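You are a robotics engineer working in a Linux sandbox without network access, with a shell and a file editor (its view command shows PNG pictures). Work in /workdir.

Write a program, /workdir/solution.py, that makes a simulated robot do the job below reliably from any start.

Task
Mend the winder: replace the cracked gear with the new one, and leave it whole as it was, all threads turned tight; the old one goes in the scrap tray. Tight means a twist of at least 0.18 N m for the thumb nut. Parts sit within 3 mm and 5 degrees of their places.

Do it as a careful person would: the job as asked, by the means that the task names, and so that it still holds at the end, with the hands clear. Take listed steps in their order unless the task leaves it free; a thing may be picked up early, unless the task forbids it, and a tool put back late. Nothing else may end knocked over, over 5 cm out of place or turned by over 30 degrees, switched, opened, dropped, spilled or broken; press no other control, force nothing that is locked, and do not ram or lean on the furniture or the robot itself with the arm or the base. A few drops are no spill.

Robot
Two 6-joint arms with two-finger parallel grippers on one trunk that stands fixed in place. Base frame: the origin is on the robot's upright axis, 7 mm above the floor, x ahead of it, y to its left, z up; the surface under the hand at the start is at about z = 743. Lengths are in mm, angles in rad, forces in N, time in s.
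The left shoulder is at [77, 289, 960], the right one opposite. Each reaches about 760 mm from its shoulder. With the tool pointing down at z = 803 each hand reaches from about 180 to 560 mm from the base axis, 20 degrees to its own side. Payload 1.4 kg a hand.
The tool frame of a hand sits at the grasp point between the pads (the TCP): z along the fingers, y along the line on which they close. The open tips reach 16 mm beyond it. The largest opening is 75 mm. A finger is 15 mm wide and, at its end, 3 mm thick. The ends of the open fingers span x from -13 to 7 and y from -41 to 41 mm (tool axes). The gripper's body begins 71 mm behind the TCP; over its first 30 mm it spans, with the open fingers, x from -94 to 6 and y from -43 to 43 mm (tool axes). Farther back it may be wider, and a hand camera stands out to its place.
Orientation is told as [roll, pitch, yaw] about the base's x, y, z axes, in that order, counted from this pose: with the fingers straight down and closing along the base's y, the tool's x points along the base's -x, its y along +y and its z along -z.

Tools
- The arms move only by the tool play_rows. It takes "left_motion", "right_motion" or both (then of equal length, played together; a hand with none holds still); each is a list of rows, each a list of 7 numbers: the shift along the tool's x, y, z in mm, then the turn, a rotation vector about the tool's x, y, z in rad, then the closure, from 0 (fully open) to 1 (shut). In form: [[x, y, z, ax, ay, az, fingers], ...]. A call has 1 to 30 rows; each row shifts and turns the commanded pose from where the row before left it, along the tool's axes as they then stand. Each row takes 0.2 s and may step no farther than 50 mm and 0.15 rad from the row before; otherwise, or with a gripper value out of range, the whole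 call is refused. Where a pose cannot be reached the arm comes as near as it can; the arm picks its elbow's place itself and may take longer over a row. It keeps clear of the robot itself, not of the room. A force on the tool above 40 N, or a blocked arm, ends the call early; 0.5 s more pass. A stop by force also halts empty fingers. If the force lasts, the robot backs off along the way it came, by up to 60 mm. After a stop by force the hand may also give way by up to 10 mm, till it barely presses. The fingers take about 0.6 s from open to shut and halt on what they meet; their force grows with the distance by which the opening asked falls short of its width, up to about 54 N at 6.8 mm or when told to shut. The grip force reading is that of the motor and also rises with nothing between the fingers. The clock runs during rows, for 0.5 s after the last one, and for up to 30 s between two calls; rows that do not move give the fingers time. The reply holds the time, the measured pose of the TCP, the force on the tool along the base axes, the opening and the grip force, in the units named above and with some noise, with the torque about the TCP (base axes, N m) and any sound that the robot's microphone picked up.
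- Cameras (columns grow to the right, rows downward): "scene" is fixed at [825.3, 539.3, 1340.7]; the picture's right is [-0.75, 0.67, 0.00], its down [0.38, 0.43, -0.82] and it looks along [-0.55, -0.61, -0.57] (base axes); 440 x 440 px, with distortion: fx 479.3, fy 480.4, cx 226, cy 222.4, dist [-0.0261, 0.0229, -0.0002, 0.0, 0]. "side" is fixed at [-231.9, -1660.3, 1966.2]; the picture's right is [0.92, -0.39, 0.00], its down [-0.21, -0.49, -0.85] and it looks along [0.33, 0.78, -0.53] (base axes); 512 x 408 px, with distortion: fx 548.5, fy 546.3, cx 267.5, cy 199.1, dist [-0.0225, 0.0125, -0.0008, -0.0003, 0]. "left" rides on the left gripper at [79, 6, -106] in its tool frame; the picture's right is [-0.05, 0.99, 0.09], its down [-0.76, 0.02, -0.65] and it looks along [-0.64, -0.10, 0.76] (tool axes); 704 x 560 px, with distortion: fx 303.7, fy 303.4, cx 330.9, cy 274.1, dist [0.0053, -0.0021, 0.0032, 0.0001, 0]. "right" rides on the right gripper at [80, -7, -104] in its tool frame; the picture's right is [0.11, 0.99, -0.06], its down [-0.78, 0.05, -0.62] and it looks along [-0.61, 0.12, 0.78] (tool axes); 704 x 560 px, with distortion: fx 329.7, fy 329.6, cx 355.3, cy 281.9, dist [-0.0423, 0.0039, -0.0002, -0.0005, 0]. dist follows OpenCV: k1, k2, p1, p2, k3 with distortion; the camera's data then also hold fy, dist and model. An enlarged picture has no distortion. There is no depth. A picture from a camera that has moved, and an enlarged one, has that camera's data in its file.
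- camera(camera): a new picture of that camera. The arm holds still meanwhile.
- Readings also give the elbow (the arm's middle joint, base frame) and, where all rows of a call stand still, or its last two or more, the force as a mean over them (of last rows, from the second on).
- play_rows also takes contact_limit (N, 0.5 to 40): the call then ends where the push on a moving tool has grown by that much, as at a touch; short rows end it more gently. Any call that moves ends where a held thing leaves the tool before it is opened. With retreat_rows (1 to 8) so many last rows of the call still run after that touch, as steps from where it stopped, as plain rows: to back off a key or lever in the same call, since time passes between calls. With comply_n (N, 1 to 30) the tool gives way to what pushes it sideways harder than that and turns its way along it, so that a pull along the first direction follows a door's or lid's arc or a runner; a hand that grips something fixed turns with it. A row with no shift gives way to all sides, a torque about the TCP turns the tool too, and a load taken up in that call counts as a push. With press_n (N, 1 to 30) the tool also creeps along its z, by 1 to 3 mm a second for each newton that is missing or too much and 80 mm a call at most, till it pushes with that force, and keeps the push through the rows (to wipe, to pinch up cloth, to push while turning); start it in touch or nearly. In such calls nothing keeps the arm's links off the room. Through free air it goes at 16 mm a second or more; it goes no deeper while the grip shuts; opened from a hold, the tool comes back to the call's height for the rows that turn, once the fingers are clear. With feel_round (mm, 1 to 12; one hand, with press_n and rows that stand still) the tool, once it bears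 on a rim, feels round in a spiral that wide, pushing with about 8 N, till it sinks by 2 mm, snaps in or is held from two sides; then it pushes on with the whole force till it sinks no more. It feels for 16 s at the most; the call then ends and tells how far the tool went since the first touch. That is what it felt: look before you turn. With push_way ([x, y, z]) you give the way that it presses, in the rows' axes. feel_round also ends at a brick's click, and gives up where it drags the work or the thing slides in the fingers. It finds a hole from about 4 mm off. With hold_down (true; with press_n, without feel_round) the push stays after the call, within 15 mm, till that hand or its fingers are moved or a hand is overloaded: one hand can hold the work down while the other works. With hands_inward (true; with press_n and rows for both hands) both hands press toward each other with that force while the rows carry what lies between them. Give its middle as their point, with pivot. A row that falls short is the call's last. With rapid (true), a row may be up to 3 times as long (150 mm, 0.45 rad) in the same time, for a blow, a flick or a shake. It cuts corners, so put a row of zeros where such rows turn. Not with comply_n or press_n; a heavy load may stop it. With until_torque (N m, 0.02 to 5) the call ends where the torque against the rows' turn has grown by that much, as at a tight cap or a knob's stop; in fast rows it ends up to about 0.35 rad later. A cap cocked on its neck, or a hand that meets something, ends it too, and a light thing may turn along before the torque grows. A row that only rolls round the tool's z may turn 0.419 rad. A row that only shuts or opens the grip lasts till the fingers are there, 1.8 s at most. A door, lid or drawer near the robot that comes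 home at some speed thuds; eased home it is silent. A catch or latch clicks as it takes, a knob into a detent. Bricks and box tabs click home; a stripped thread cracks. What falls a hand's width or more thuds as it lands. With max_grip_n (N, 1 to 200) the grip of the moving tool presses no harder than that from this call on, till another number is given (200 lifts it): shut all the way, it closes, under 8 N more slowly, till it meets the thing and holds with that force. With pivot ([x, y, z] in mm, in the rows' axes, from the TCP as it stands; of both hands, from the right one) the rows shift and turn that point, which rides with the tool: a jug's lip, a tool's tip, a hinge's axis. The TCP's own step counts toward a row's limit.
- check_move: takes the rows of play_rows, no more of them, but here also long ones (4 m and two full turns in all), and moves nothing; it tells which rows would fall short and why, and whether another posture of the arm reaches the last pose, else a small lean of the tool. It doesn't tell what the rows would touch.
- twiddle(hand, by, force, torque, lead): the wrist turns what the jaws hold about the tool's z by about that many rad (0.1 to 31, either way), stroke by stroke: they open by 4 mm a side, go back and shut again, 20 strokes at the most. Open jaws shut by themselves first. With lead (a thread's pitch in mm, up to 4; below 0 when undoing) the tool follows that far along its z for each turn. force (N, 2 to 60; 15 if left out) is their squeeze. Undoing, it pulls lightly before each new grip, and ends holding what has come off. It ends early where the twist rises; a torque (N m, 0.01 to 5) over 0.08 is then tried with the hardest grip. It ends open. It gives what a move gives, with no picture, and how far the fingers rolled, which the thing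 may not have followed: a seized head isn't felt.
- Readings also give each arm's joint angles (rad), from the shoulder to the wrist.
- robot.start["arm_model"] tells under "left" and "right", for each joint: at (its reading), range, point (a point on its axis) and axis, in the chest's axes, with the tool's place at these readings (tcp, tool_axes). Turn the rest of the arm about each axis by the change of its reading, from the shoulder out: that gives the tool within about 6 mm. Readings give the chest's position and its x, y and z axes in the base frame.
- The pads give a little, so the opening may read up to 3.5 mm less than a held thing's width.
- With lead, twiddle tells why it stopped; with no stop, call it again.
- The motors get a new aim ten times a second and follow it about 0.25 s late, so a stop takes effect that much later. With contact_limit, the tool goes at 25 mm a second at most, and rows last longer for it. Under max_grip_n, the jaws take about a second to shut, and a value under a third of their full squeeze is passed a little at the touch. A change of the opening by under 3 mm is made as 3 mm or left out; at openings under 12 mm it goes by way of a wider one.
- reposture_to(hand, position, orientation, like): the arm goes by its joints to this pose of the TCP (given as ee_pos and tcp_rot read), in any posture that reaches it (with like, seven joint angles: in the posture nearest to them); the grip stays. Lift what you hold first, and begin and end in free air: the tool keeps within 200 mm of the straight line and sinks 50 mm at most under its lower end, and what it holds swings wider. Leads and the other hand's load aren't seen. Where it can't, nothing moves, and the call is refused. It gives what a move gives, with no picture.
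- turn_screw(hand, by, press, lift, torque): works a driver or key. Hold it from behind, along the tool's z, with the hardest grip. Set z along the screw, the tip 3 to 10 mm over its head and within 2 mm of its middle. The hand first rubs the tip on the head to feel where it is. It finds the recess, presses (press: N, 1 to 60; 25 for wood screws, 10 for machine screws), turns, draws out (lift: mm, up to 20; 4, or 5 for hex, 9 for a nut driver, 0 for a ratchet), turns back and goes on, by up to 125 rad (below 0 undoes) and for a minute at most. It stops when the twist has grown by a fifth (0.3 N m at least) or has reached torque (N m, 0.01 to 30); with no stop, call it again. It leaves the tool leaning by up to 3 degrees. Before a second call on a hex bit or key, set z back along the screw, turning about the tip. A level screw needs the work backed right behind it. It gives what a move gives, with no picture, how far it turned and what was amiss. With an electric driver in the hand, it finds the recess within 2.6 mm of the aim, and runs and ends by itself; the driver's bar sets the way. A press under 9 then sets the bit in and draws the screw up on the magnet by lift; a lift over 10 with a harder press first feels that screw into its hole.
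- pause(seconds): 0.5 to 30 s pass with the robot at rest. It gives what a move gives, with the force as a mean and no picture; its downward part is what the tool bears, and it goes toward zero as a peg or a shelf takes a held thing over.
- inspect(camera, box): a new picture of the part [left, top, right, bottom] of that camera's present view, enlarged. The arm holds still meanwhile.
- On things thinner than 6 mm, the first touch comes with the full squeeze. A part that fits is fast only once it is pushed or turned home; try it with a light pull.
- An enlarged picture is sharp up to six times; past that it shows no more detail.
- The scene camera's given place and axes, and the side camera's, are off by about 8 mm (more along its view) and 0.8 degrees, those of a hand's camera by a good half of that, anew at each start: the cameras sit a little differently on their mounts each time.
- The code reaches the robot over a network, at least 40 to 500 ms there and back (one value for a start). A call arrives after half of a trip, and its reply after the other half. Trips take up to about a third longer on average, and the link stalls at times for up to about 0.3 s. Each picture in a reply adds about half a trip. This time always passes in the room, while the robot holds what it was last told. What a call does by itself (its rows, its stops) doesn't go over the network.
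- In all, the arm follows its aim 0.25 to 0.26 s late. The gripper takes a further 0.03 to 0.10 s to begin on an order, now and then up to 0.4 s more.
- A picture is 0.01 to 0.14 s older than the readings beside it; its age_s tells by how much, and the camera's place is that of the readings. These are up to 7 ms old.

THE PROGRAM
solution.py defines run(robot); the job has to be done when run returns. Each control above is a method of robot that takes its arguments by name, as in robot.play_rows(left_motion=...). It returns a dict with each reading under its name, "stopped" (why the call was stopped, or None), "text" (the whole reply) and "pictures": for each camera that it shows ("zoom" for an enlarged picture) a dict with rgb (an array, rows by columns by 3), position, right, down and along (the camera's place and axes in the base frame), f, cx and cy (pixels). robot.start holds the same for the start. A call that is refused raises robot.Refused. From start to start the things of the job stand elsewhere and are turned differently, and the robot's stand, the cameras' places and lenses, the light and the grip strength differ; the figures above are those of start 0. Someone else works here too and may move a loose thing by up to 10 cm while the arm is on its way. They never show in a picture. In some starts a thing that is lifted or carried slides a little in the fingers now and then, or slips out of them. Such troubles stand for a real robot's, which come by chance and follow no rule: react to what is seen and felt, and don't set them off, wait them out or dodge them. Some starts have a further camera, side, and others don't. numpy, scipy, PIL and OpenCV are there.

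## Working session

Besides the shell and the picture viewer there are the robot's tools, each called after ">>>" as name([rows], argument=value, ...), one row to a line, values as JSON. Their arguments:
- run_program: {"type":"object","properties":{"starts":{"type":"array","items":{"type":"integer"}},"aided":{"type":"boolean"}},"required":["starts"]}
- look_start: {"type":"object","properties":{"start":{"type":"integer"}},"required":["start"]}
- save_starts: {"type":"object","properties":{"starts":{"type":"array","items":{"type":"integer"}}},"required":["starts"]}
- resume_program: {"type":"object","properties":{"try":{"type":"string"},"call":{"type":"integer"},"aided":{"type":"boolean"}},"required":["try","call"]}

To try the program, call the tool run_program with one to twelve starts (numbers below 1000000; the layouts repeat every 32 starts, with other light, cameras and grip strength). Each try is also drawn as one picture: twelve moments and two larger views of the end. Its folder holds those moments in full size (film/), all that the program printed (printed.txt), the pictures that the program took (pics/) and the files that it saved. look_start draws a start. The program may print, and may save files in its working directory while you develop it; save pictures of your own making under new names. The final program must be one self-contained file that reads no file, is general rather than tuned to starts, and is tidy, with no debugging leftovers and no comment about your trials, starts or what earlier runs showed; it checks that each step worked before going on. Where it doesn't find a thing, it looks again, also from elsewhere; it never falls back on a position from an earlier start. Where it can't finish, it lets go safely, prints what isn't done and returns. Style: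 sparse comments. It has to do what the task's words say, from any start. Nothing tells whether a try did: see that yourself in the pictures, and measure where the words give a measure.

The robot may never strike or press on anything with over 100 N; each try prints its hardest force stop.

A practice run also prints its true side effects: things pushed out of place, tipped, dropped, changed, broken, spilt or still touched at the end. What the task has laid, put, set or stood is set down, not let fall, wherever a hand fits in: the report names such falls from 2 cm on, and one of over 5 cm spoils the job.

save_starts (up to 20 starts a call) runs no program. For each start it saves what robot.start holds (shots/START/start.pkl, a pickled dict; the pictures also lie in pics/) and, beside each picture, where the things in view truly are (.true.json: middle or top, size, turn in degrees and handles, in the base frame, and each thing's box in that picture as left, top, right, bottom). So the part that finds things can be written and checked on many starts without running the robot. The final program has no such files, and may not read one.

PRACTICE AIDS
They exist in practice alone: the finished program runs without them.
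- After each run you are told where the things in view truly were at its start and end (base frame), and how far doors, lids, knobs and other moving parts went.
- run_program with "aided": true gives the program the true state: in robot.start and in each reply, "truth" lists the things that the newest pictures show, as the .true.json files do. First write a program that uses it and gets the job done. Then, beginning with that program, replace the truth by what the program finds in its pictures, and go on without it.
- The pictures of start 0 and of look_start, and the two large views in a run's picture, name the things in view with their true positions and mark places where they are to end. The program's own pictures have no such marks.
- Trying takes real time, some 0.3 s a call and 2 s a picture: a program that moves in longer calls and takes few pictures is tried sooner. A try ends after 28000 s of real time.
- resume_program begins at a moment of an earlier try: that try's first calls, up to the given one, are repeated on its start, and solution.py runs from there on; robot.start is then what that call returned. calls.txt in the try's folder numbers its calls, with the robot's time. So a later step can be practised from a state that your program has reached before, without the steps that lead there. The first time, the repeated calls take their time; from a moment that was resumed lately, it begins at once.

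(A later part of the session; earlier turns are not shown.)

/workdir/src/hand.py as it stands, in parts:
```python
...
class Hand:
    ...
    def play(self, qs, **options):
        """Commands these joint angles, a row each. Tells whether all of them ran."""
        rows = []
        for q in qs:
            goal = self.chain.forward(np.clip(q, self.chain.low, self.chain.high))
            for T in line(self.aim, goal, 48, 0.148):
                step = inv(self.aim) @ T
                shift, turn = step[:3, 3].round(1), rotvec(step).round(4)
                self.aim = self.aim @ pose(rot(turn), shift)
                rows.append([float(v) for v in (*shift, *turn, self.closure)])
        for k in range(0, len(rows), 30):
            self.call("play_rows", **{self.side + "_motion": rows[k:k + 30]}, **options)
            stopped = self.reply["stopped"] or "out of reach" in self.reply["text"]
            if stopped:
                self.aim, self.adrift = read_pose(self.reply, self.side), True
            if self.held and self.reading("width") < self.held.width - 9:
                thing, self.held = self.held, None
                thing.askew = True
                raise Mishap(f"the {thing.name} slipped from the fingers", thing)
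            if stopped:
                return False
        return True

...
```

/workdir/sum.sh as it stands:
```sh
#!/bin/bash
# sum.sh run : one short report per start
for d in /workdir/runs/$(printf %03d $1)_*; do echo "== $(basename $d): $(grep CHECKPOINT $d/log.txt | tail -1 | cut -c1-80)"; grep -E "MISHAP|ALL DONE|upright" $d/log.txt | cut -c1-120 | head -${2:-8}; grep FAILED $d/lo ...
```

>>> run_program(starts=[39,12,45,34,40,41,42,35], aided=true)

```text
start 39: the program ran to its end; ended at 616 s after 221 calls; force stops 0; side effects: winder nut is still touched; picture: runs/023_start39/film.png
truly, at the start (base frame, mm): wool winder base middle [440.0, -82.0, 797.0], turned -39.0 degrees; large gear middle [419.0, -66.0, 788.0], turned -39.0 degrees; new gear middle [633.0, -223.0, 768.0], turned -94.0 degrees; gear bridge middle [440.0, -82.0, 788.0], turned -39.0 degrees; crank middle [419.0, -66.0, 813.0], turned -39.0 degrees; winding cone middle [483.0, -117.0, 837.0], turned -39.0 degrees; thumb nut middle [361.0, -19.0, 802.0], turned -39.0 degrees; cracked gear middle [485.0, -114.0, 788.0], turned -39.0 degrees; scrap tray top [279.0, 155.0, 755.0], turned -40.0 degrees; scrap tray middle [279.0, 155.0, 765.0], turned -40.0 degrees; fabric swatch middle [375.0, 345.0, 752.0], its own corners [[283.0, 325.0, 751.0], [345.0, 261.0, 751.0], [464.0, 367.0, 752.0], [403.0, 430.0, 751.0]], 100% lying open; empty bobbin middle [511.0, 293.0, 761.0], turned -50.0 degrees; bobbin middle [541.0, 257.0, 761.0], turned -50.0 degrees; leaflet middle [648.0, 23.0, 884.0], turned -50.0 degrees; empty bobbin middle [480.0, 330.0, 761.0], turned -50.0 degrees; bobbin tray middle [527.0, 306.0, 757.0], turned -50.0 degrees
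truly, at the end (base frame, mm): wool winder base middle [440.0, -83.0, 797.0], turned -39.0 degrees; large gear middle [419.0, -66.0, 788.0], turned -40.0 degrees; new gear middle [633.0, -223.0, 768.0], turned -94.0 degrees; gear bridge middle [440.0, -83.0, 788.0], turned -39.0 degrees; crank middle [398.0, 90.0, 771.0], turned -114.0 degrees; winding cone middle [277.0, 19.0, 795.0], turned 26.0 degrees; thumb nut middle [358.0, -17.0, 824.0], turned -12.0 degrees; cracked gear middle [485.0, -115.0, 788.0], turned -38.0 degrees; scrap tray top [279.0, 155.0, 755.0], turned -40.0 degrees; scrap tray middle [279.0, 155.0, 765.0], turned -40.0 degrees; leaflet middle [648.0, 23.0, 884.0], turned -50.0 degrees; bobbin middle [541.0, 257.0, 761.0], turned -50.0 degrees; empty bobbin middle [511.0, 293.0, 761.0], turned -50.0 degrees; bobbin cover middle [667.0, 176.0, 823.0], slid to 0.0 (shut 0.0, open 32.0); fabric swatch middle [375.0, 345.0, 752.0], its own corners [[283.0, 325.0, 751.0], [345.0, 261.0, 751.0], [464.0, 367.0, 752.0], [403.0, 430.0, 751.0]], 100% lying open; bobbin tray middle [527.0, 306.0, 757.0], turned -50.0 degrees
truly, parts that move: bobbin cover slides from 0 (shut) to 32 (open) mm: 0 at the start, 0 to 0 on the way, 0 at the end

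start 12: the program ran to its end; ended at 856 s after 353 calls; force stops 0; side effects: none; picture: runs/023_start12/film.png
truly, at the start (base frame, mm): wool winder base middle [366.0, 5.0, 787.0], turned -46.0 degrees; large gear middle [347.0, 25.0, 778.0], turned -46.0 degrees; new gear middle [615.0, -103.0, 758.0], turned -36.0 degrees; gear bridge middle [366.0, 5.0, 779.0], turned -46.0 degrees; crank middle [347.0, 24.0, 804.0], turned -46.0 degrees; winding cone middle [404.0, -34.0, 828.0], turned -46.0 degrees; thumb nut middle [295.0, 78.0, 793.0], turned -46.0 degrees; cracked gear middle [406.0, -32.0, 778.0], turned -46.0 degrees; scrap tray top [254.0, 195.0, 746.0], turned -41.0 degrees; scrap tray middle [254.0, 195.0, 756.0], turned -41.0 degrees; leaflet middle [566.0, 157.0, 874.0], turned -46.0 degrees; thread take-up lever middle [568.0, 320.0, 1014.0], slid to 0.0 (shut 0.0, open 34.0); thread tension dial middle [612.0, 298.0, 1012.0], turned to 41.1 degrees (shut 0.0, open 110.0); bobbin middle [443.0, 383.0, 752.0], turned -46.0 degrees; needle position dial middle [673.0, 236.0, 1012.0], turned to 24.0 degrees (shut 0.0, open 48.0); empty bobbin middle [410.0, 418.0, 752.0], turned -46.0 degrees
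truly, at the end (base frame, mm): wool winder base middle [366.0, 5.0, 787.0], turned -46.0 degrees; large gear middle [347.0, 25.0, 779.0], turned -45.0 degrees; new gear middle [615.0, -103.0, 758.0], turned -36.0 degrees; gear bridge middle [378.0, 17.0, 788.0], turned -40.0 degrees; crank middle [405.0, 134.0, 762.0], turned -127.0 degrees; winding cone middle [502.0, -107.0, 786.0], turned -38.0 degrees; thumb nut middle [219.0, 103.0, 752.0], turned -152.0 degrees; cracked gear middle [406.0, -32.0, 778.0], turned -46.0 degrees; scrap tray top [254.0, 195.0, 746.0], turned -41.0 degrees; leaflet middle [566.0, 157.0, 874.0], turned -46.0 degrees; scrap tray middle [254.0, 195.0, 756.0], turned -41.0 degrees; reverse lever middle [717.0, 152.0, 902.0], slid to -0.0 (shut 0.0, open 20.0); stitch length dial middle [728.0, 139.0, 976.0], turned to 100.0 degrees (shut 0.0, open 200.0); stitch selector dial middle [750.0, 117.0, 896.0], turned to 60.0 degrees (shut 0.0, open 180.0); thread tension dial middle [612.0, 298.0, 1012.0], turned to 41.1 degrees (shut 0.0, open 110.0); needle position dial middle [673.0, 236.0, 1012.0], turned to 24.0 degrees (shut 0.0, open 48.0)
truly, parts that move: thread take-up lever slides from 0 (shut) to 34 (open) mm: 0 at the start, 0 to 0 on the way, 0 at the end; thread tension dial turns from 0 (shut) to 110 (open) degrees: 41.1 at the start, 41.1 to 41.1 on the way, 41.1 at the end; needle position dial turns from 0 (shut) to 48 (open) degrees: 24 at the start, 24 to 24 on the way, 24 at the end; reverse lever slides from 0 (shut) to 20 (open) mm: -0 at the start, -0 to -0 on the way, -0 at the end; stitch length dial turns from 0 (shut) to 200 (open) degrees: 100 at the start, 100 to 100 on the way, 100 at the end; bobbin cover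 slides from 0 (shut) to 32 (open) mm: 0 at the start, 0 to 0 on the way, 0 at the end; stitch selector dial turns from 0 (shut) to 180 (open) degrees: 60 at the start, 60 to 60 on the way, 60 at the end

start 45: the program ran to its end; ended at 234 s after 89 calls; force stops 0; side effects: none; picture: runs/023_start45/film.png
truly, at the start (base frame, mm): wool winder base middle [383.0, -115.0, 787.0], turned -73.0 degrees; large gear middle [375.0, -89.0, 778.0], turned -73.0 degrees; new gear middle [507.0, -309.0, 758.0], turned -61.0 degrees; gear bridge middle [383.0, -115.0, 778.0], turned -73.0 degrees; crank middle [374.0, -89.0, 803.0], turned -73.0 degrees; winding cone middle [399.0, -167.0, 827.0], turned -73.0 degrees; thumb nut middle [352.0, -18.0, 792.0], turned -73.0 degrees; cracked gear middle [402.0, -166.0, 778.0], turned -73.0 degrees; scrap tray top [275.0, 116.0, 745.0], turned -68.0 degrees; scrap tray middle [275.0, 116.0, 755.0], turned -68.0 degrees; leaflet middle [582.0, -19.0, 874.0], turned -58.0 degrees; thread take-up lever middle [618.0, 140.0, 1013.0], slid to 0.0 (shut 0.0, open 34.0); bobbin middle [510.0, 228.0, 751.0], turned -58.0 degrees; thread tension dial middle [657.0, 110.0, 1011.0], turned to 41.1 degrees (shut 0.0, open 110.0); empty bobbin middle [484.0, 268.0, 751.0], turned -58.0 degrees; fabric swatch middle [357.0, 339.0, 742.0], its own corners [[264.0, 332.0, 742.0], [315.0, 260.0, 742.0], [448.0, 348.0, 742.0], [397.0, 419.0, 742.0]], 100% lying open
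truly, at the end (base frame, mm): wool winder base middle [383.0, -115.0, 787.0], turned -73.0 degrees; large gear middle [375.0, -89.0, 778.0], turned -71.0 degrees; new gear middle [507.0, -309.0, 758.0], turned -61.0 degrees; gear bridge middle [383.0, -115.0, 778.0], turned -73.0 degrees; crank middle [226.0, -76.0, 737.0], turned 98.0 degrees; winding cone middle [580.0, -450.0, 785.0], turned -102.0 degrees; thumb nut middle [352.0, -18.0, 792.0], turned -73.0 degrees; cracked gear middle [402.0, -166.0, 778.0], turned -73.0 degrees; scrap tray top [275.0, 116.0, 745.0], turned -68.0 degrees; fabric swatch middle [288.0, 449.0, 743.0], its own corners [[195.0, 456.0, 742.0], [235.0, 377.0, 744.0], [379.0, 443.0, 742.0], [340.0, 521.0, 742.0]], 100% lying open; fabric swatch middle [357.0, 339.0, 742.0], its own corners [[264.0, 332.0, 742.0], [315.0, 260.0, 742.0], [448.0, 348.0, 742.0], [397.0, 419.0, 742.0]], 100% lying open; scrap tray middle [275.0, 116.0, 755.0], turned -68.0 degrees; tailor chalk middle [325.0, 571.0, 745.0], turned -83.0 degrees; tailor chalk middle [421.0, 506.0, 745.0], turned 22.0 degrees; empty bobbin middle [459.0, 309.0, 751.0], turned -58.0 degrees; empty bobbin middle [484.0, 268.0, 751.0], turned -58.0 degrees
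truly, parts that move: thread take-up lever slides from 0 (shut) to 34 (open) mm: 0 at the start, 0 to 0 on the way, 0 at the end; thread tension dial turns from 0 (shut) to 110 (open) degrees: 41.1 at the start, 41.1 to 41.1 on the way, 41.1 at the end

start 34: the program ran to its end; ended at 948 s after 344 calls; force stops 0; side effects: winder cone is still touched; picture: runs/023_start34/film.png
truly, at the start (base frame, mm): wool winder base middle [426.0, -4.0, 802.0], turned -84.0 degrees; large gear middle [423.0, 23.0, 793.0], turned -84.0 degrees; new gear middle [471.0, -212.0, 773.0], turned -74.0 degrees; gear bridge middle [426.0, -4.0, 794.0], turned -84.0 degrees; crank middle [423.0, 23.0, 819.0], turned -84.0 degrees; winding cone middle [432.0, -59.0, 843.0], turned -84.0 degrees; thumb nut middle [416.0, 97.0, 808.0], turned -84.0 degrees; cracked gear middle [435.0, -58.0, 793.0], turned -84.0 degrees; scrap tray top [466.0, 280.0, 761.0], turned -90.0 degrees; scrap tray middle [466.0, 280.0, 771.0], turned -90.0 degrees; leaflet middle [655.0, -35.0, 889.0], turned -90.0 degrees; felt pen middle [595.0, -378.0, 763.0], turned 7.0 degrees; stitch length dial middle [760.0, -161.0, 991.0], turned to 100.0 degrees (shut 0.0, open 200.0)
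truly, at the end (base frame, mm): wool winder base middle [427.0, -4.0, 802.0], turned -84.0 degrees; large gear middle [424.0, 23.0, 793.0], turned -84.0 degrees; new gear middle [464.0, -175.0, 773.0], turned -76.0 degrees; gear bridge middle [473.0, -371.0, 761.0], turned -135.0 degrees; crank middle [428.0, 169.0, 777.0], turned -77.0 degrees; winding cone middle [385.0, -394.0, 802.0], turned -61.0 degrees; thumb nut middle [370.0, 220.0, 767.0], turned 73.0 degrees; cracked gear middle [471.0, 279.0, 777.0], turned -45.0 degrees; scrap tray top [466.0, 280.0, 761.0], turned -90.0 degrees; felt pen middle [595.0, -378.0, 763.0], turned 7.0 degrees; pen cap middle [602.0, -439.0, 764.0], turned 7.0 degrees; scrap tray middle [466.0, 280.0, 771.0], turned -90.0 degrees; sewing pedal middle [676.0, -530.0, 794.0], turned to -0.0 degrees (shut 0.0, open 12.0); foot control middle [677.0, -530.0, 770.0], turned -90.0 degrees; lint brush middle [728.0, -370.0, 761.0], turned 10.0 degrees; fabric swatch middle [654.0, 387.0, 757.0], its own corners [[571.0, 431.0, 757.0], [577.0, 343.0, 757.0], [736.0, 346.0, 757.0], [730.0, 435.0, 757.0]], 100% lying open
truly, parts that move: stitch length dial turns from 0 (shut) to 200 (open) degrees: 100 at the start, 100 to 100 on the way, 100 at the end; stitch selector dial turns from 0 (shut) to 180 (open) degrees: 60 at the start, 60 to 60 on the way, 60 at the end; needle position dial turns from 0 (shut) to 48 (open) degrees: 24 at the start, 24 to 24 on the way, 24 at the end; stitch width dial turns from 0 (shut) to 88 (open) degrees: 0 at the start, 0 to 0 on the way, 0 at the end; thread tension dial turns from 0 (shut) to 110 (open) degrees: 41.1 at the start, 41.1 to 41.1 on the way, 41.1 at the end; sewing pedal turns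 from 0 (shut) to 12 (open) degrees: -0 at the start, -0 to -0 on the way, -0 at the end; power switch slides from 0 (shut) to 9 (open) mm: -0 at the start, -0 to -0 on the way, -0 at the end

start 40: the program ran to its end; ended at 1527 s after 618 calls; force stops 0; side effects: none; picture: runs/023_start40/film.png
truly, at the start (base frame, mm): wool winder base middle [461.0, 3.0, 798.0], turned -99.0 degrees; large gear middle [465.0, 30.0, 789.0], turned -99.0 degrees; new gear middle [455.0, -267.0, 769.0], turned -69.0 degrees; gear bridge middle [461.0, 3.0, 789.0], turned -99.0 degrees; crank middle [465.0, 30.0, 814.0], turned -99.0 degrees; winding cone middle [453.0, -51.0, 838.0], turned -99.0 degrees; thumb nut middle [476.0, 104.0, 803.0], turned -99.0 degrees; cracked gear middle [456.0, -51.0, 789.0], turned -99.0 degrees; scrap tray top [510.0, 274.0, 756.0], turned -66.0 degrees; scrap tray middle [510.0, 274.0, 766.0], turned -66.0 degrees; leaflet middle [687.0, -55.0, 885.0], turned -89.0 degrees; felt pen middle [607.0, -362.0, 758.0], turned -32.0 degrees
truly, at the end (base frame, mm): wool winder base middle [461.0, 4.0, 798.0], turned -98.0 degrees; large gear middle [465.0, 31.0, 789.0], turned -97.0 degrees; new gear middle [453.0, -51.0, 789.0], turned -99.0 degrees; gear bridge middle [461.0, 4.0, 789.0], turned -99.0 degrees; crank middle [465.0, 31.0, 814.0], turned -97.0 degrees; winding cone middle [542.0, -80.0, 783.0], turned -128.0 degrees; thumb nut middle [476.0, 105.0, 803.0], turned 51.0 degrees; cracked gear middle [512.0, 275.0, 773.0], turned -66.0 degrees; scrap tray top [510.0, 274.0, 756.0], turned -66.0 degrees; leaflet middle [690.0, -54.0, 885.0], turned -89.0 degrees; scrap tray middle [510.0,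 274.0, 766.0], turned -66.0 degrees; reverse lever middle [793.0, -163.0, 912.0], slid to -0.0 (shut 0.0, open 20.0); felt pen middle [607.0, -362.0, 758.0], turned -32.0 degrees; needle position dial middle [818.0, -71.0, 1022.0], turned to 24.0 degrees (shut 0.0, open 48.0); thread tension dial middle [818.0, 15.0, 1022.0], turned to 41.1 degrees (shut 0.0, open 110.0); stitch width dial middle [820.0, -182.0, 1022.0], turned to 0.0 degrees (shut 0.0, open 88.0)
truly, parts that move: stitch length dial turns from 0 (shut) to 200 (open) degrees: 100 at the start, 100 to 100 on the way, 100 at the end; reverse lever slides from 0 (shut) to 20 (open) mm: -0 at the start, -0 to -0 on the way, -0 at the end; needle position dial turns from 0 (shut) to 48 (open) degrees: 24 at the start, 24 to 24 on the way, 24 at the end; thread tension dial turns from 0 (shut) to 110 (open) degrees: 41.1 at the start, 41.1 to 41.1 on the way, 41.1 at the end; stitch width dial turns from 0 (shut) to 88 (open) degrees: 0 at the start, 0 to 0 on the way, 0 at the end; sewing pedal turns from 0 (shut) to 12 (open) degrees: -0 at the start, -0 to -0 on the way, -0 at the end; power switch slides from 0 (shut) to 9 (open) mm: -0 at the start, -0 to -0 on the way, -0 at the end

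start 41: the program ran to its end; ended at 1151 s after 395 calls; force stops 0; side effects: none; picture: runs/023_start41/film.png
truly, at the start (base frame, mm): wool winder base middle [465.0, 7.0, 801.0], turned -97.0 degrees; large gear middle [468.0, 34.0, 792.0], turned -97.0 degrees; new gear middle [486.0, -252.0, 772.0], turned -55.0 degrees; gear bridge middle [465.0, 7.0, 792.0], turned -97.0 degrees; crank middle [468.0, 34.0, 817.0], turned -97.0 degrees; winding cone middle [459.0, -48.0, 841.0], turned -97.0 degrees; thumb nut middle [477.0, 108.0, 806.0], turned -97.0 degrees; cracked gear middle [462.0, -48.0, 792.0], turned -97.0 degrees; scrap tray top [528.0, 228.0, 759.0], turned -85.0 degrees; scrap tray middle [528.0, 228.0, 769.0], turned -85.0 degrees; pen cap middle [574.0, -482.0, 762.0], turned -18.0 degrees; felt pen middle [593.0, -423.0, 761.0], turned -18.0 degrees
truly, at the end (base frame, mm): wool winder base middle [465.0, 7.0, 801.0], turned -96.0 degrees; large gear middle [469.0, 35.0, 792.0], turned -97.0 degrees; new gear middle [493.0, -158.0, 771.0], turned -42.0 degrees; gear bridge middle [450.0, -347.0, 759.0], turned 128.0 degrees; crank middle [412.0, 186.0, 775.0], turned -59.0 degrees; winding cone middle [435.0, -192.0, 799.0], turned -122.0 degrees; thumb nut middle [428.0, 255.0, 765.0], turned -129.0 degrees; cracked gear middle [531.0, 228.0, 776.0], turned -53.0 degrees; scrap tray top [528.0, 228.0, 759.0], turned -85.0 degrees; leaflet middle [678.0, -76.0, 888.0], turned -91.0 degrees; felt pen middle [593.0, -423.0, 761.0], turned -18.0 degrees; scrap tray middle [528.0, 228.0, 769.0], turned -85.0 degrees; pen cap middle [574.0, -482.0, 762.0], turned -18.0 degrees; stitch length dial middle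 [779.0, -204.0, 989.0], turned to 100.0 degrees (shut 0.0, open 200.0); stitch selector dial middle [778.0, -235.0, 909.0], turned to 60.0 degrees (shut 0.0, open 180.0); stitch width dial middle [807.0, -207.0, 1025.0], turned to 0.0 degrees (shut 0.0, open 88.0)
truly, parts that move: stitch length dial turns from 0 (shut) to 200 (open) degrees: 100 at the start, 100 to 100 on the way, 100 at the end; stitch selector dial turns from 0 (shut) to 180 (open) degrees: 60 at the start, 60 to 60 on the way, 60 at the end; stitch width dial turns from 0 (shut) to 88 (open) degrees: 0 at the start, 0 to 0 on the way, 0 at the end; needle position dial turns from 0 (shut) to 48 (open) degrees: 24 at the start, 24 to 24 on the way, 24 at the end; thread tension dial turns from 0 (shut) to 110 (open) degrees: 41.1 at the start, 41.1 to 41.1 on the way, 41.1 at the end; presser foot slides from 0 (shut) to 9 (open) mm: 8 at the start, 8 to 8 on the way, 8 at the end; sewing pedal turns from 0 (shut) to 12 (open) degrees: -0 at the start, -0 to -0 on the way, -0 at the end; power switch slides from 0 (shut) to 9 (open) mm: -0 at the start, -0 to -0 on the way, -0 at the end

start 42: the program ran to its end; ended at 1307 s after 550 calls; force stops 0; side effects: none; picture: runs/023_start42/film.png
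truly, at the start (base frame, mm): wool winder base middle [389.0, -90.0, 788.0], turned -70.0 degrees; large gear middle [379.0, -64.0, 779.0], turned -70.0 degrees; new gear middle [552.0, -296.0, 759.0], turned -71.0 degrees; gear bridge middle [389.0, -90.0, 780.0], turned -70.0 degrees; crank middle [379.0, -64.0, 805.0], turned -70.0 degrees; winding cone middle [408.0, -141.0, 829.0], turned -70.0 degrees; thumb nut middle [353.0, 6.0, 794.0], turned -70.0 degrees; cracked gear middle [411.0, -140.0, 779.0], turned -70.0 degrees; scrap tray top [282.0, 138.0, 747.0], turned -53.0 degrees; scrap tray middle [282.0, 138.0, 757.0], turned -53.0 degrees; leaflet middle [596.0, -24.0, 876.0], turned -56.0 degrees; fabric swatch middle [361.0, 327.0, 743.0], its own corners [[268.0, 317.0, 743.0], [321.0, 247.0, 743.0], [452.0, 338.0, 743.0], [398.0, 409.0, 743.0]], 100% lying open; empty bobbin middle [490.0, 260.0, 753.0], turned -56.0 degrees; empty bobbin middle [463.0, 300.0, 753.0], turned -56.0 degrees; thread tension dial middle [667.0, 107.0, 1013.0], turned to 41.1 degrees (shut 0.0, open 110.0); bobbin tray middle [507.0, 272.0, 749.0], turned -56.0 degrees
truly, at the end (base frame, mm): wool winder base middle [389.0, -90.0, 788.0], turned -70.0 degrees; large gear middle [380.0, -64.0, 779.0], turned -68.0 degrees; new gear middle [408.0, -141.0, 779.0], turned -74.0 degrees; gear bridge middle [388.0, -89.0, 780.0], turned -70.0 degrees; crank middle [475.0, -213.0, 763.0], turned 111.0 degrees; winding cone middle [252.0, -53.0, 787.0], turned -40.0 degrees; thumb nut middle [354.0, 6.0, 794.0], turned 96.0 degrees; cracked gear middle [285.0, 137.0, 763.0], turned -40.0 degrees; scrap tray top [282.0, 138.0, 747.0], turned -53.0 degrees; scrap tray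 middle [282.0, 138.0, 757.0], turned -53.0 degrees; leaflet middle [596.0, -24.0, 876.0], turned -56.0 degrees; bobbin middle [516.0, 221.0, 753.0], turned -56.0 degrees; empty bobbin middle [490.0, 260.0, 753.0], turned -56.0 degrees; bobbin cover middle [632.0, 127.0, 815.0], slid to 0.0 (shut 0.0, open 32.0); bobbin tray middle [507.0, 272.0, 749.0], turned -56.0 degrees; bobbin middle [552.0, 243.0, 753.0], turned -56.0 degrees
truly, parts that move: thread tension dial turns from 0 (shut) to 110 (open) degrees: 41.1 at the start, 41.1 to 41.1 on the way, 41.1 at the end; bobbin cover slides from 0 (shut) to 32 (open) mm: 0 at the start, 0 to 0 on the way, 0 at the end

start 35: the program ran to its end; ended at 162 s after 87 calls; force stops 0; side effects: winder cone on the floor; picture: runs/023_start35/film.png
truly, at the start (base frame, mm): wool winder base middle [450.0, -15.0, 787.0], turned -72.0 degrees; large gear middle [442.0, 11.0, 778.0], turned -72.0 degrees; new gear middle [554.0, -260.0, 758.0], turned -94.0 degrees; gear bridge middle [450.0, -15.0, 778.0], turned -72.0 degrees; crank middle [442.0, 11.0, 803.0], turned -72.0 degrees; winding cone middle [467.0, -67.0, 827.0], turned -72.0 degrees; thumb nut middle [418.0, 82.0, 792.0], turned -72.0 degrees; cracked gear middle [470.0, -66.0, 778.0], turned -72.0 degrees; scrap tray top [436.0, 256.0, 745.0], turned -53.0 degrees; scrap tray middle [436.0, 256.0, 755.0], turned -53.0 degrees; leaflet middle [699.0, -37.0, 874.0], turned -78.0 degrees
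truly, at the end (base frame, mm): wool winder base middle [450.0, -15.0, 787.0], turned -72.0 degrees; large gear middle [442.0, 11.0, 778.0], turned -72.0 degrees; new gear middle [554.0, -260.0, 758.0], turned -94.0 degrees; gear bridge middle [450.0, -15.0, 778.0], turned -72.0 degrees; crank middle [441.0, 11.0, 803.0], turned -72.0 degrees; winding cone middle [169.0, -239.0, 14.0], turned 141.0 degrees; thumb nut middle [419.0, 82.0, 792.0], turned -72.0 degrees; cracked gear middle [470.0, -66.0, 778.0], turned -72.0 degrees; scrap tray top [436.0, 256.0, 745.0], turned -53.0 degrees; leaflet middle [699.0, -37.0, 874.0], turned -78.0 degrees; scrap tray middle [436.0, 256.0, 755.0], turned -53.0 degrees; bobbin cover middle [789.0, 89.0, 813.0], slid to 0.0 (shut 0.0, open 32.0); thread take-up lever middle [788.0, 99.0, 1013.0], slid to 0.0 (shut 0.0, open 34.0); stitch length dial middle [826.0, -139.0, 975.0], turned to 100.0 degrees (shut 0.0, open 200.0); fabric swatch middle [587.0, 504.0, 743.0], its own corners [[502.0, 544.0, 742.0], [512.0, 456.0, 743.0], [671.0, 467.0, 742.0], [661.0, 554.0, 742.0]], 100% lying open; thread tension dial middle [814.0, 57.0, 1011.0], turned to 41.1 degrees (shut 0.0, open 110.0)
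truly, parts that move: bobbin cover slides from 0 (shut) to 32 (open) mm: 0 at the start, 0 to 0 on the way, 0 at the end; stitch length dial turns from 0 (shut) to 200 (open) degrees: 100 at the start, 100 to 100 on the way, 100 at the end; needle position dial turns from 0 (shut) to 48 (open) degrees: 24 at the start, 24 to 24 on the way, 24 at the end; thread tension dial turns from 0 (shut) to 110 (open) degrees: 41.1 at the start, 41.1 to 41.1 on the way, 41.1 at the end; thread take-up lever slides from 0 (shut) to 34 (open) mm: 0 at the start, 0 to 0 on the way, 0 at the end
```

```bash
cd /workdir; ./sum.sh 23 9 | sed 's/ from the fingers//'
```

```text
== 023_start12: [208] CHECKPOINT take off the thumb nut 577 495.2
[82] MISHAP the crank slipped
[232] MISHAP the bridge slipped
", line 1561, in park raise Trouble(f"there is no room for the {thing.name}") <run_path>.Trouble: there is no room for the bridge
== 023_start34: [301] CHECKPOINT put the cracked gear in the scrap tray 870 852.4
[53] MISHAP the cone slipped
[58] upright 1.7008261389827304 (np.float64(0.0), np.float64(1.1008261389827299))
[96] MISHAP the crank slipped
[320] MISHAP the new gear slipped
[325] upright 3.1363456637999825 None
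[344] MISHAP the cone isn't seen
[344] upright 3.1363456637999825 None
[344] FAILED n.py", line 1892, in run job.persist(*step); job.done = k + 1; checkpoint(job, name) ~~~~~~~~~~~^^^^^^^ Fil
raise Trouble(f"no hand can bring the {thing.name} to its place") <run_path>.Trouble: no hand can bring the new gear to its place
== 023_start35: [45] CHECKPOINT find the winder 76 78.5
[59] MISHAP the cone slipped
[87] upright 2.1650213963862486 None
[87] FAILED ution.py", line 1892, in run job.persist(*step); job.done = k + 1; checkpoint(job, name) ~~~~~~~~~~~^^^^^^^ 
oom raise Trouble(f"no hand can bring the {thing.name} to its place") <run_path>.Trouble: no hand can bring the cone to its place
== 023_start39: [128] CHECKPOINT take off the crank 438 357.4
[86] MISHAP the crank slipped
line 1561, in park raise Trouble(f"there is no room for the {thing.name}") <run_path>.Trouble: there is no room for the thumb nut
== 023_start40: [595] CHECKPOINT put back the crank 1682 1480.4
[76] MISHAP the crank slipped
[115] upright 1.9135371351281985 (np.float64(0.3600000000000055), np.float64(1.3135371351281995))
[314] MISHAP the new gear slipped
[327] MISHAP the cone isn't where it was
[378] MISHAP the bridge slipped
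[612] MISHAP the cone slipped
[618] upright 2.905681164743403 None
[618] FAILED ution.py", line 1892, in run job.persist(*step); job.done = k + 1; checkpoint(job, name) ~~~~~~~~~~~^^^^^^^
oom raise Trouble(f"no hand can bring the {thing.name} to its place") <run_path>.Trouble: no hand can bring the cone to its place
== 023_start41: [339] CHECKPOINT put the cracked gear in the scrap tray 928 976.0
[307] MISHAP the cracked gear slipped
[360] MISHAP the new gear slipped
[365] upright 2.1379267658489445 (np.float64(2.1379267658489445), np.float64(2.1379267658489445))
[370] MISHAP the cone isn't where it was
[370] upright 2.1379267658489445 (np.float64(2.1379267658489445), np.float64(2.1379267658489445))
[375] MISHAP the cone isn't where it was
[375] upright 2.1379267658489445 (np.float64(2.1379267658489445), np.float64(2.1379267658489445))
[380] MISHAP the cone isn't where it was
[380] upright 2.1379267658489445 (np.float64(2.1379267658489445), np.float64(2.1379267658489445))
^^^^^ File "solution.py", line 1754, in persist raise Trouble(mishap) from mishap <run_path>.Trouble: the cone isn't where it was
== 023_start42: [550] CHECKPOINT screw on the thumb nut 1383 1306.9
[63] MISHAP something is in the way of the cone
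[91] MISHAP the crank slipped
[258] MISHAP the cracked gear slipped
[348] MISHAP the bridge slipped
[358] MISHAP the crank isn't where it was
[403] MISHAP the thumb nut isn't seen
om raise Trouble(f"no hand can bring the {thing.name} to its place") <run_path>.Trouble: no hand can bring the crank to its place
== 023_start45: [65] CHECKPOINT take off the cone 139 141.9
[81] MISHAP the crank slipped
[89] upright 2.9387956214265145 None
[89] FAILED tion.py", line 1892, in run job.persist(*step); job.done = k + 1; checkpoint(job, name) ~~~~~~~~~~~^^^^^^^ F
om raise Trouble(f"no hand can bring the {thing.name} to its place") <run_path>.Trouble: no hand can bring the crank to its place
```

```bash
cd /workdir && wc -l src/*.py && ls runs | tail -20
```

```text
   82 src/dev.py
   80 src/geo.py
  195 src/hand.py
  402 src/job.py
   59 src/kin.py
   77 src/mesh.py
  193 src/plan.py
  249 src/search.py
   75 src/shapes.py
  179 src/sight.py
   78 src/things.py
  197 src/view.py
 1866 total
021_start12
021_start3
021_start32
021_start33
021_start38
021_start39
021_start4
021_start45
021_start46
021_start47
021_start5
022_start45
023_start12
023_start34
023_start35
023_start39
023_start40
023_start41
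023_start42
023_start45
```

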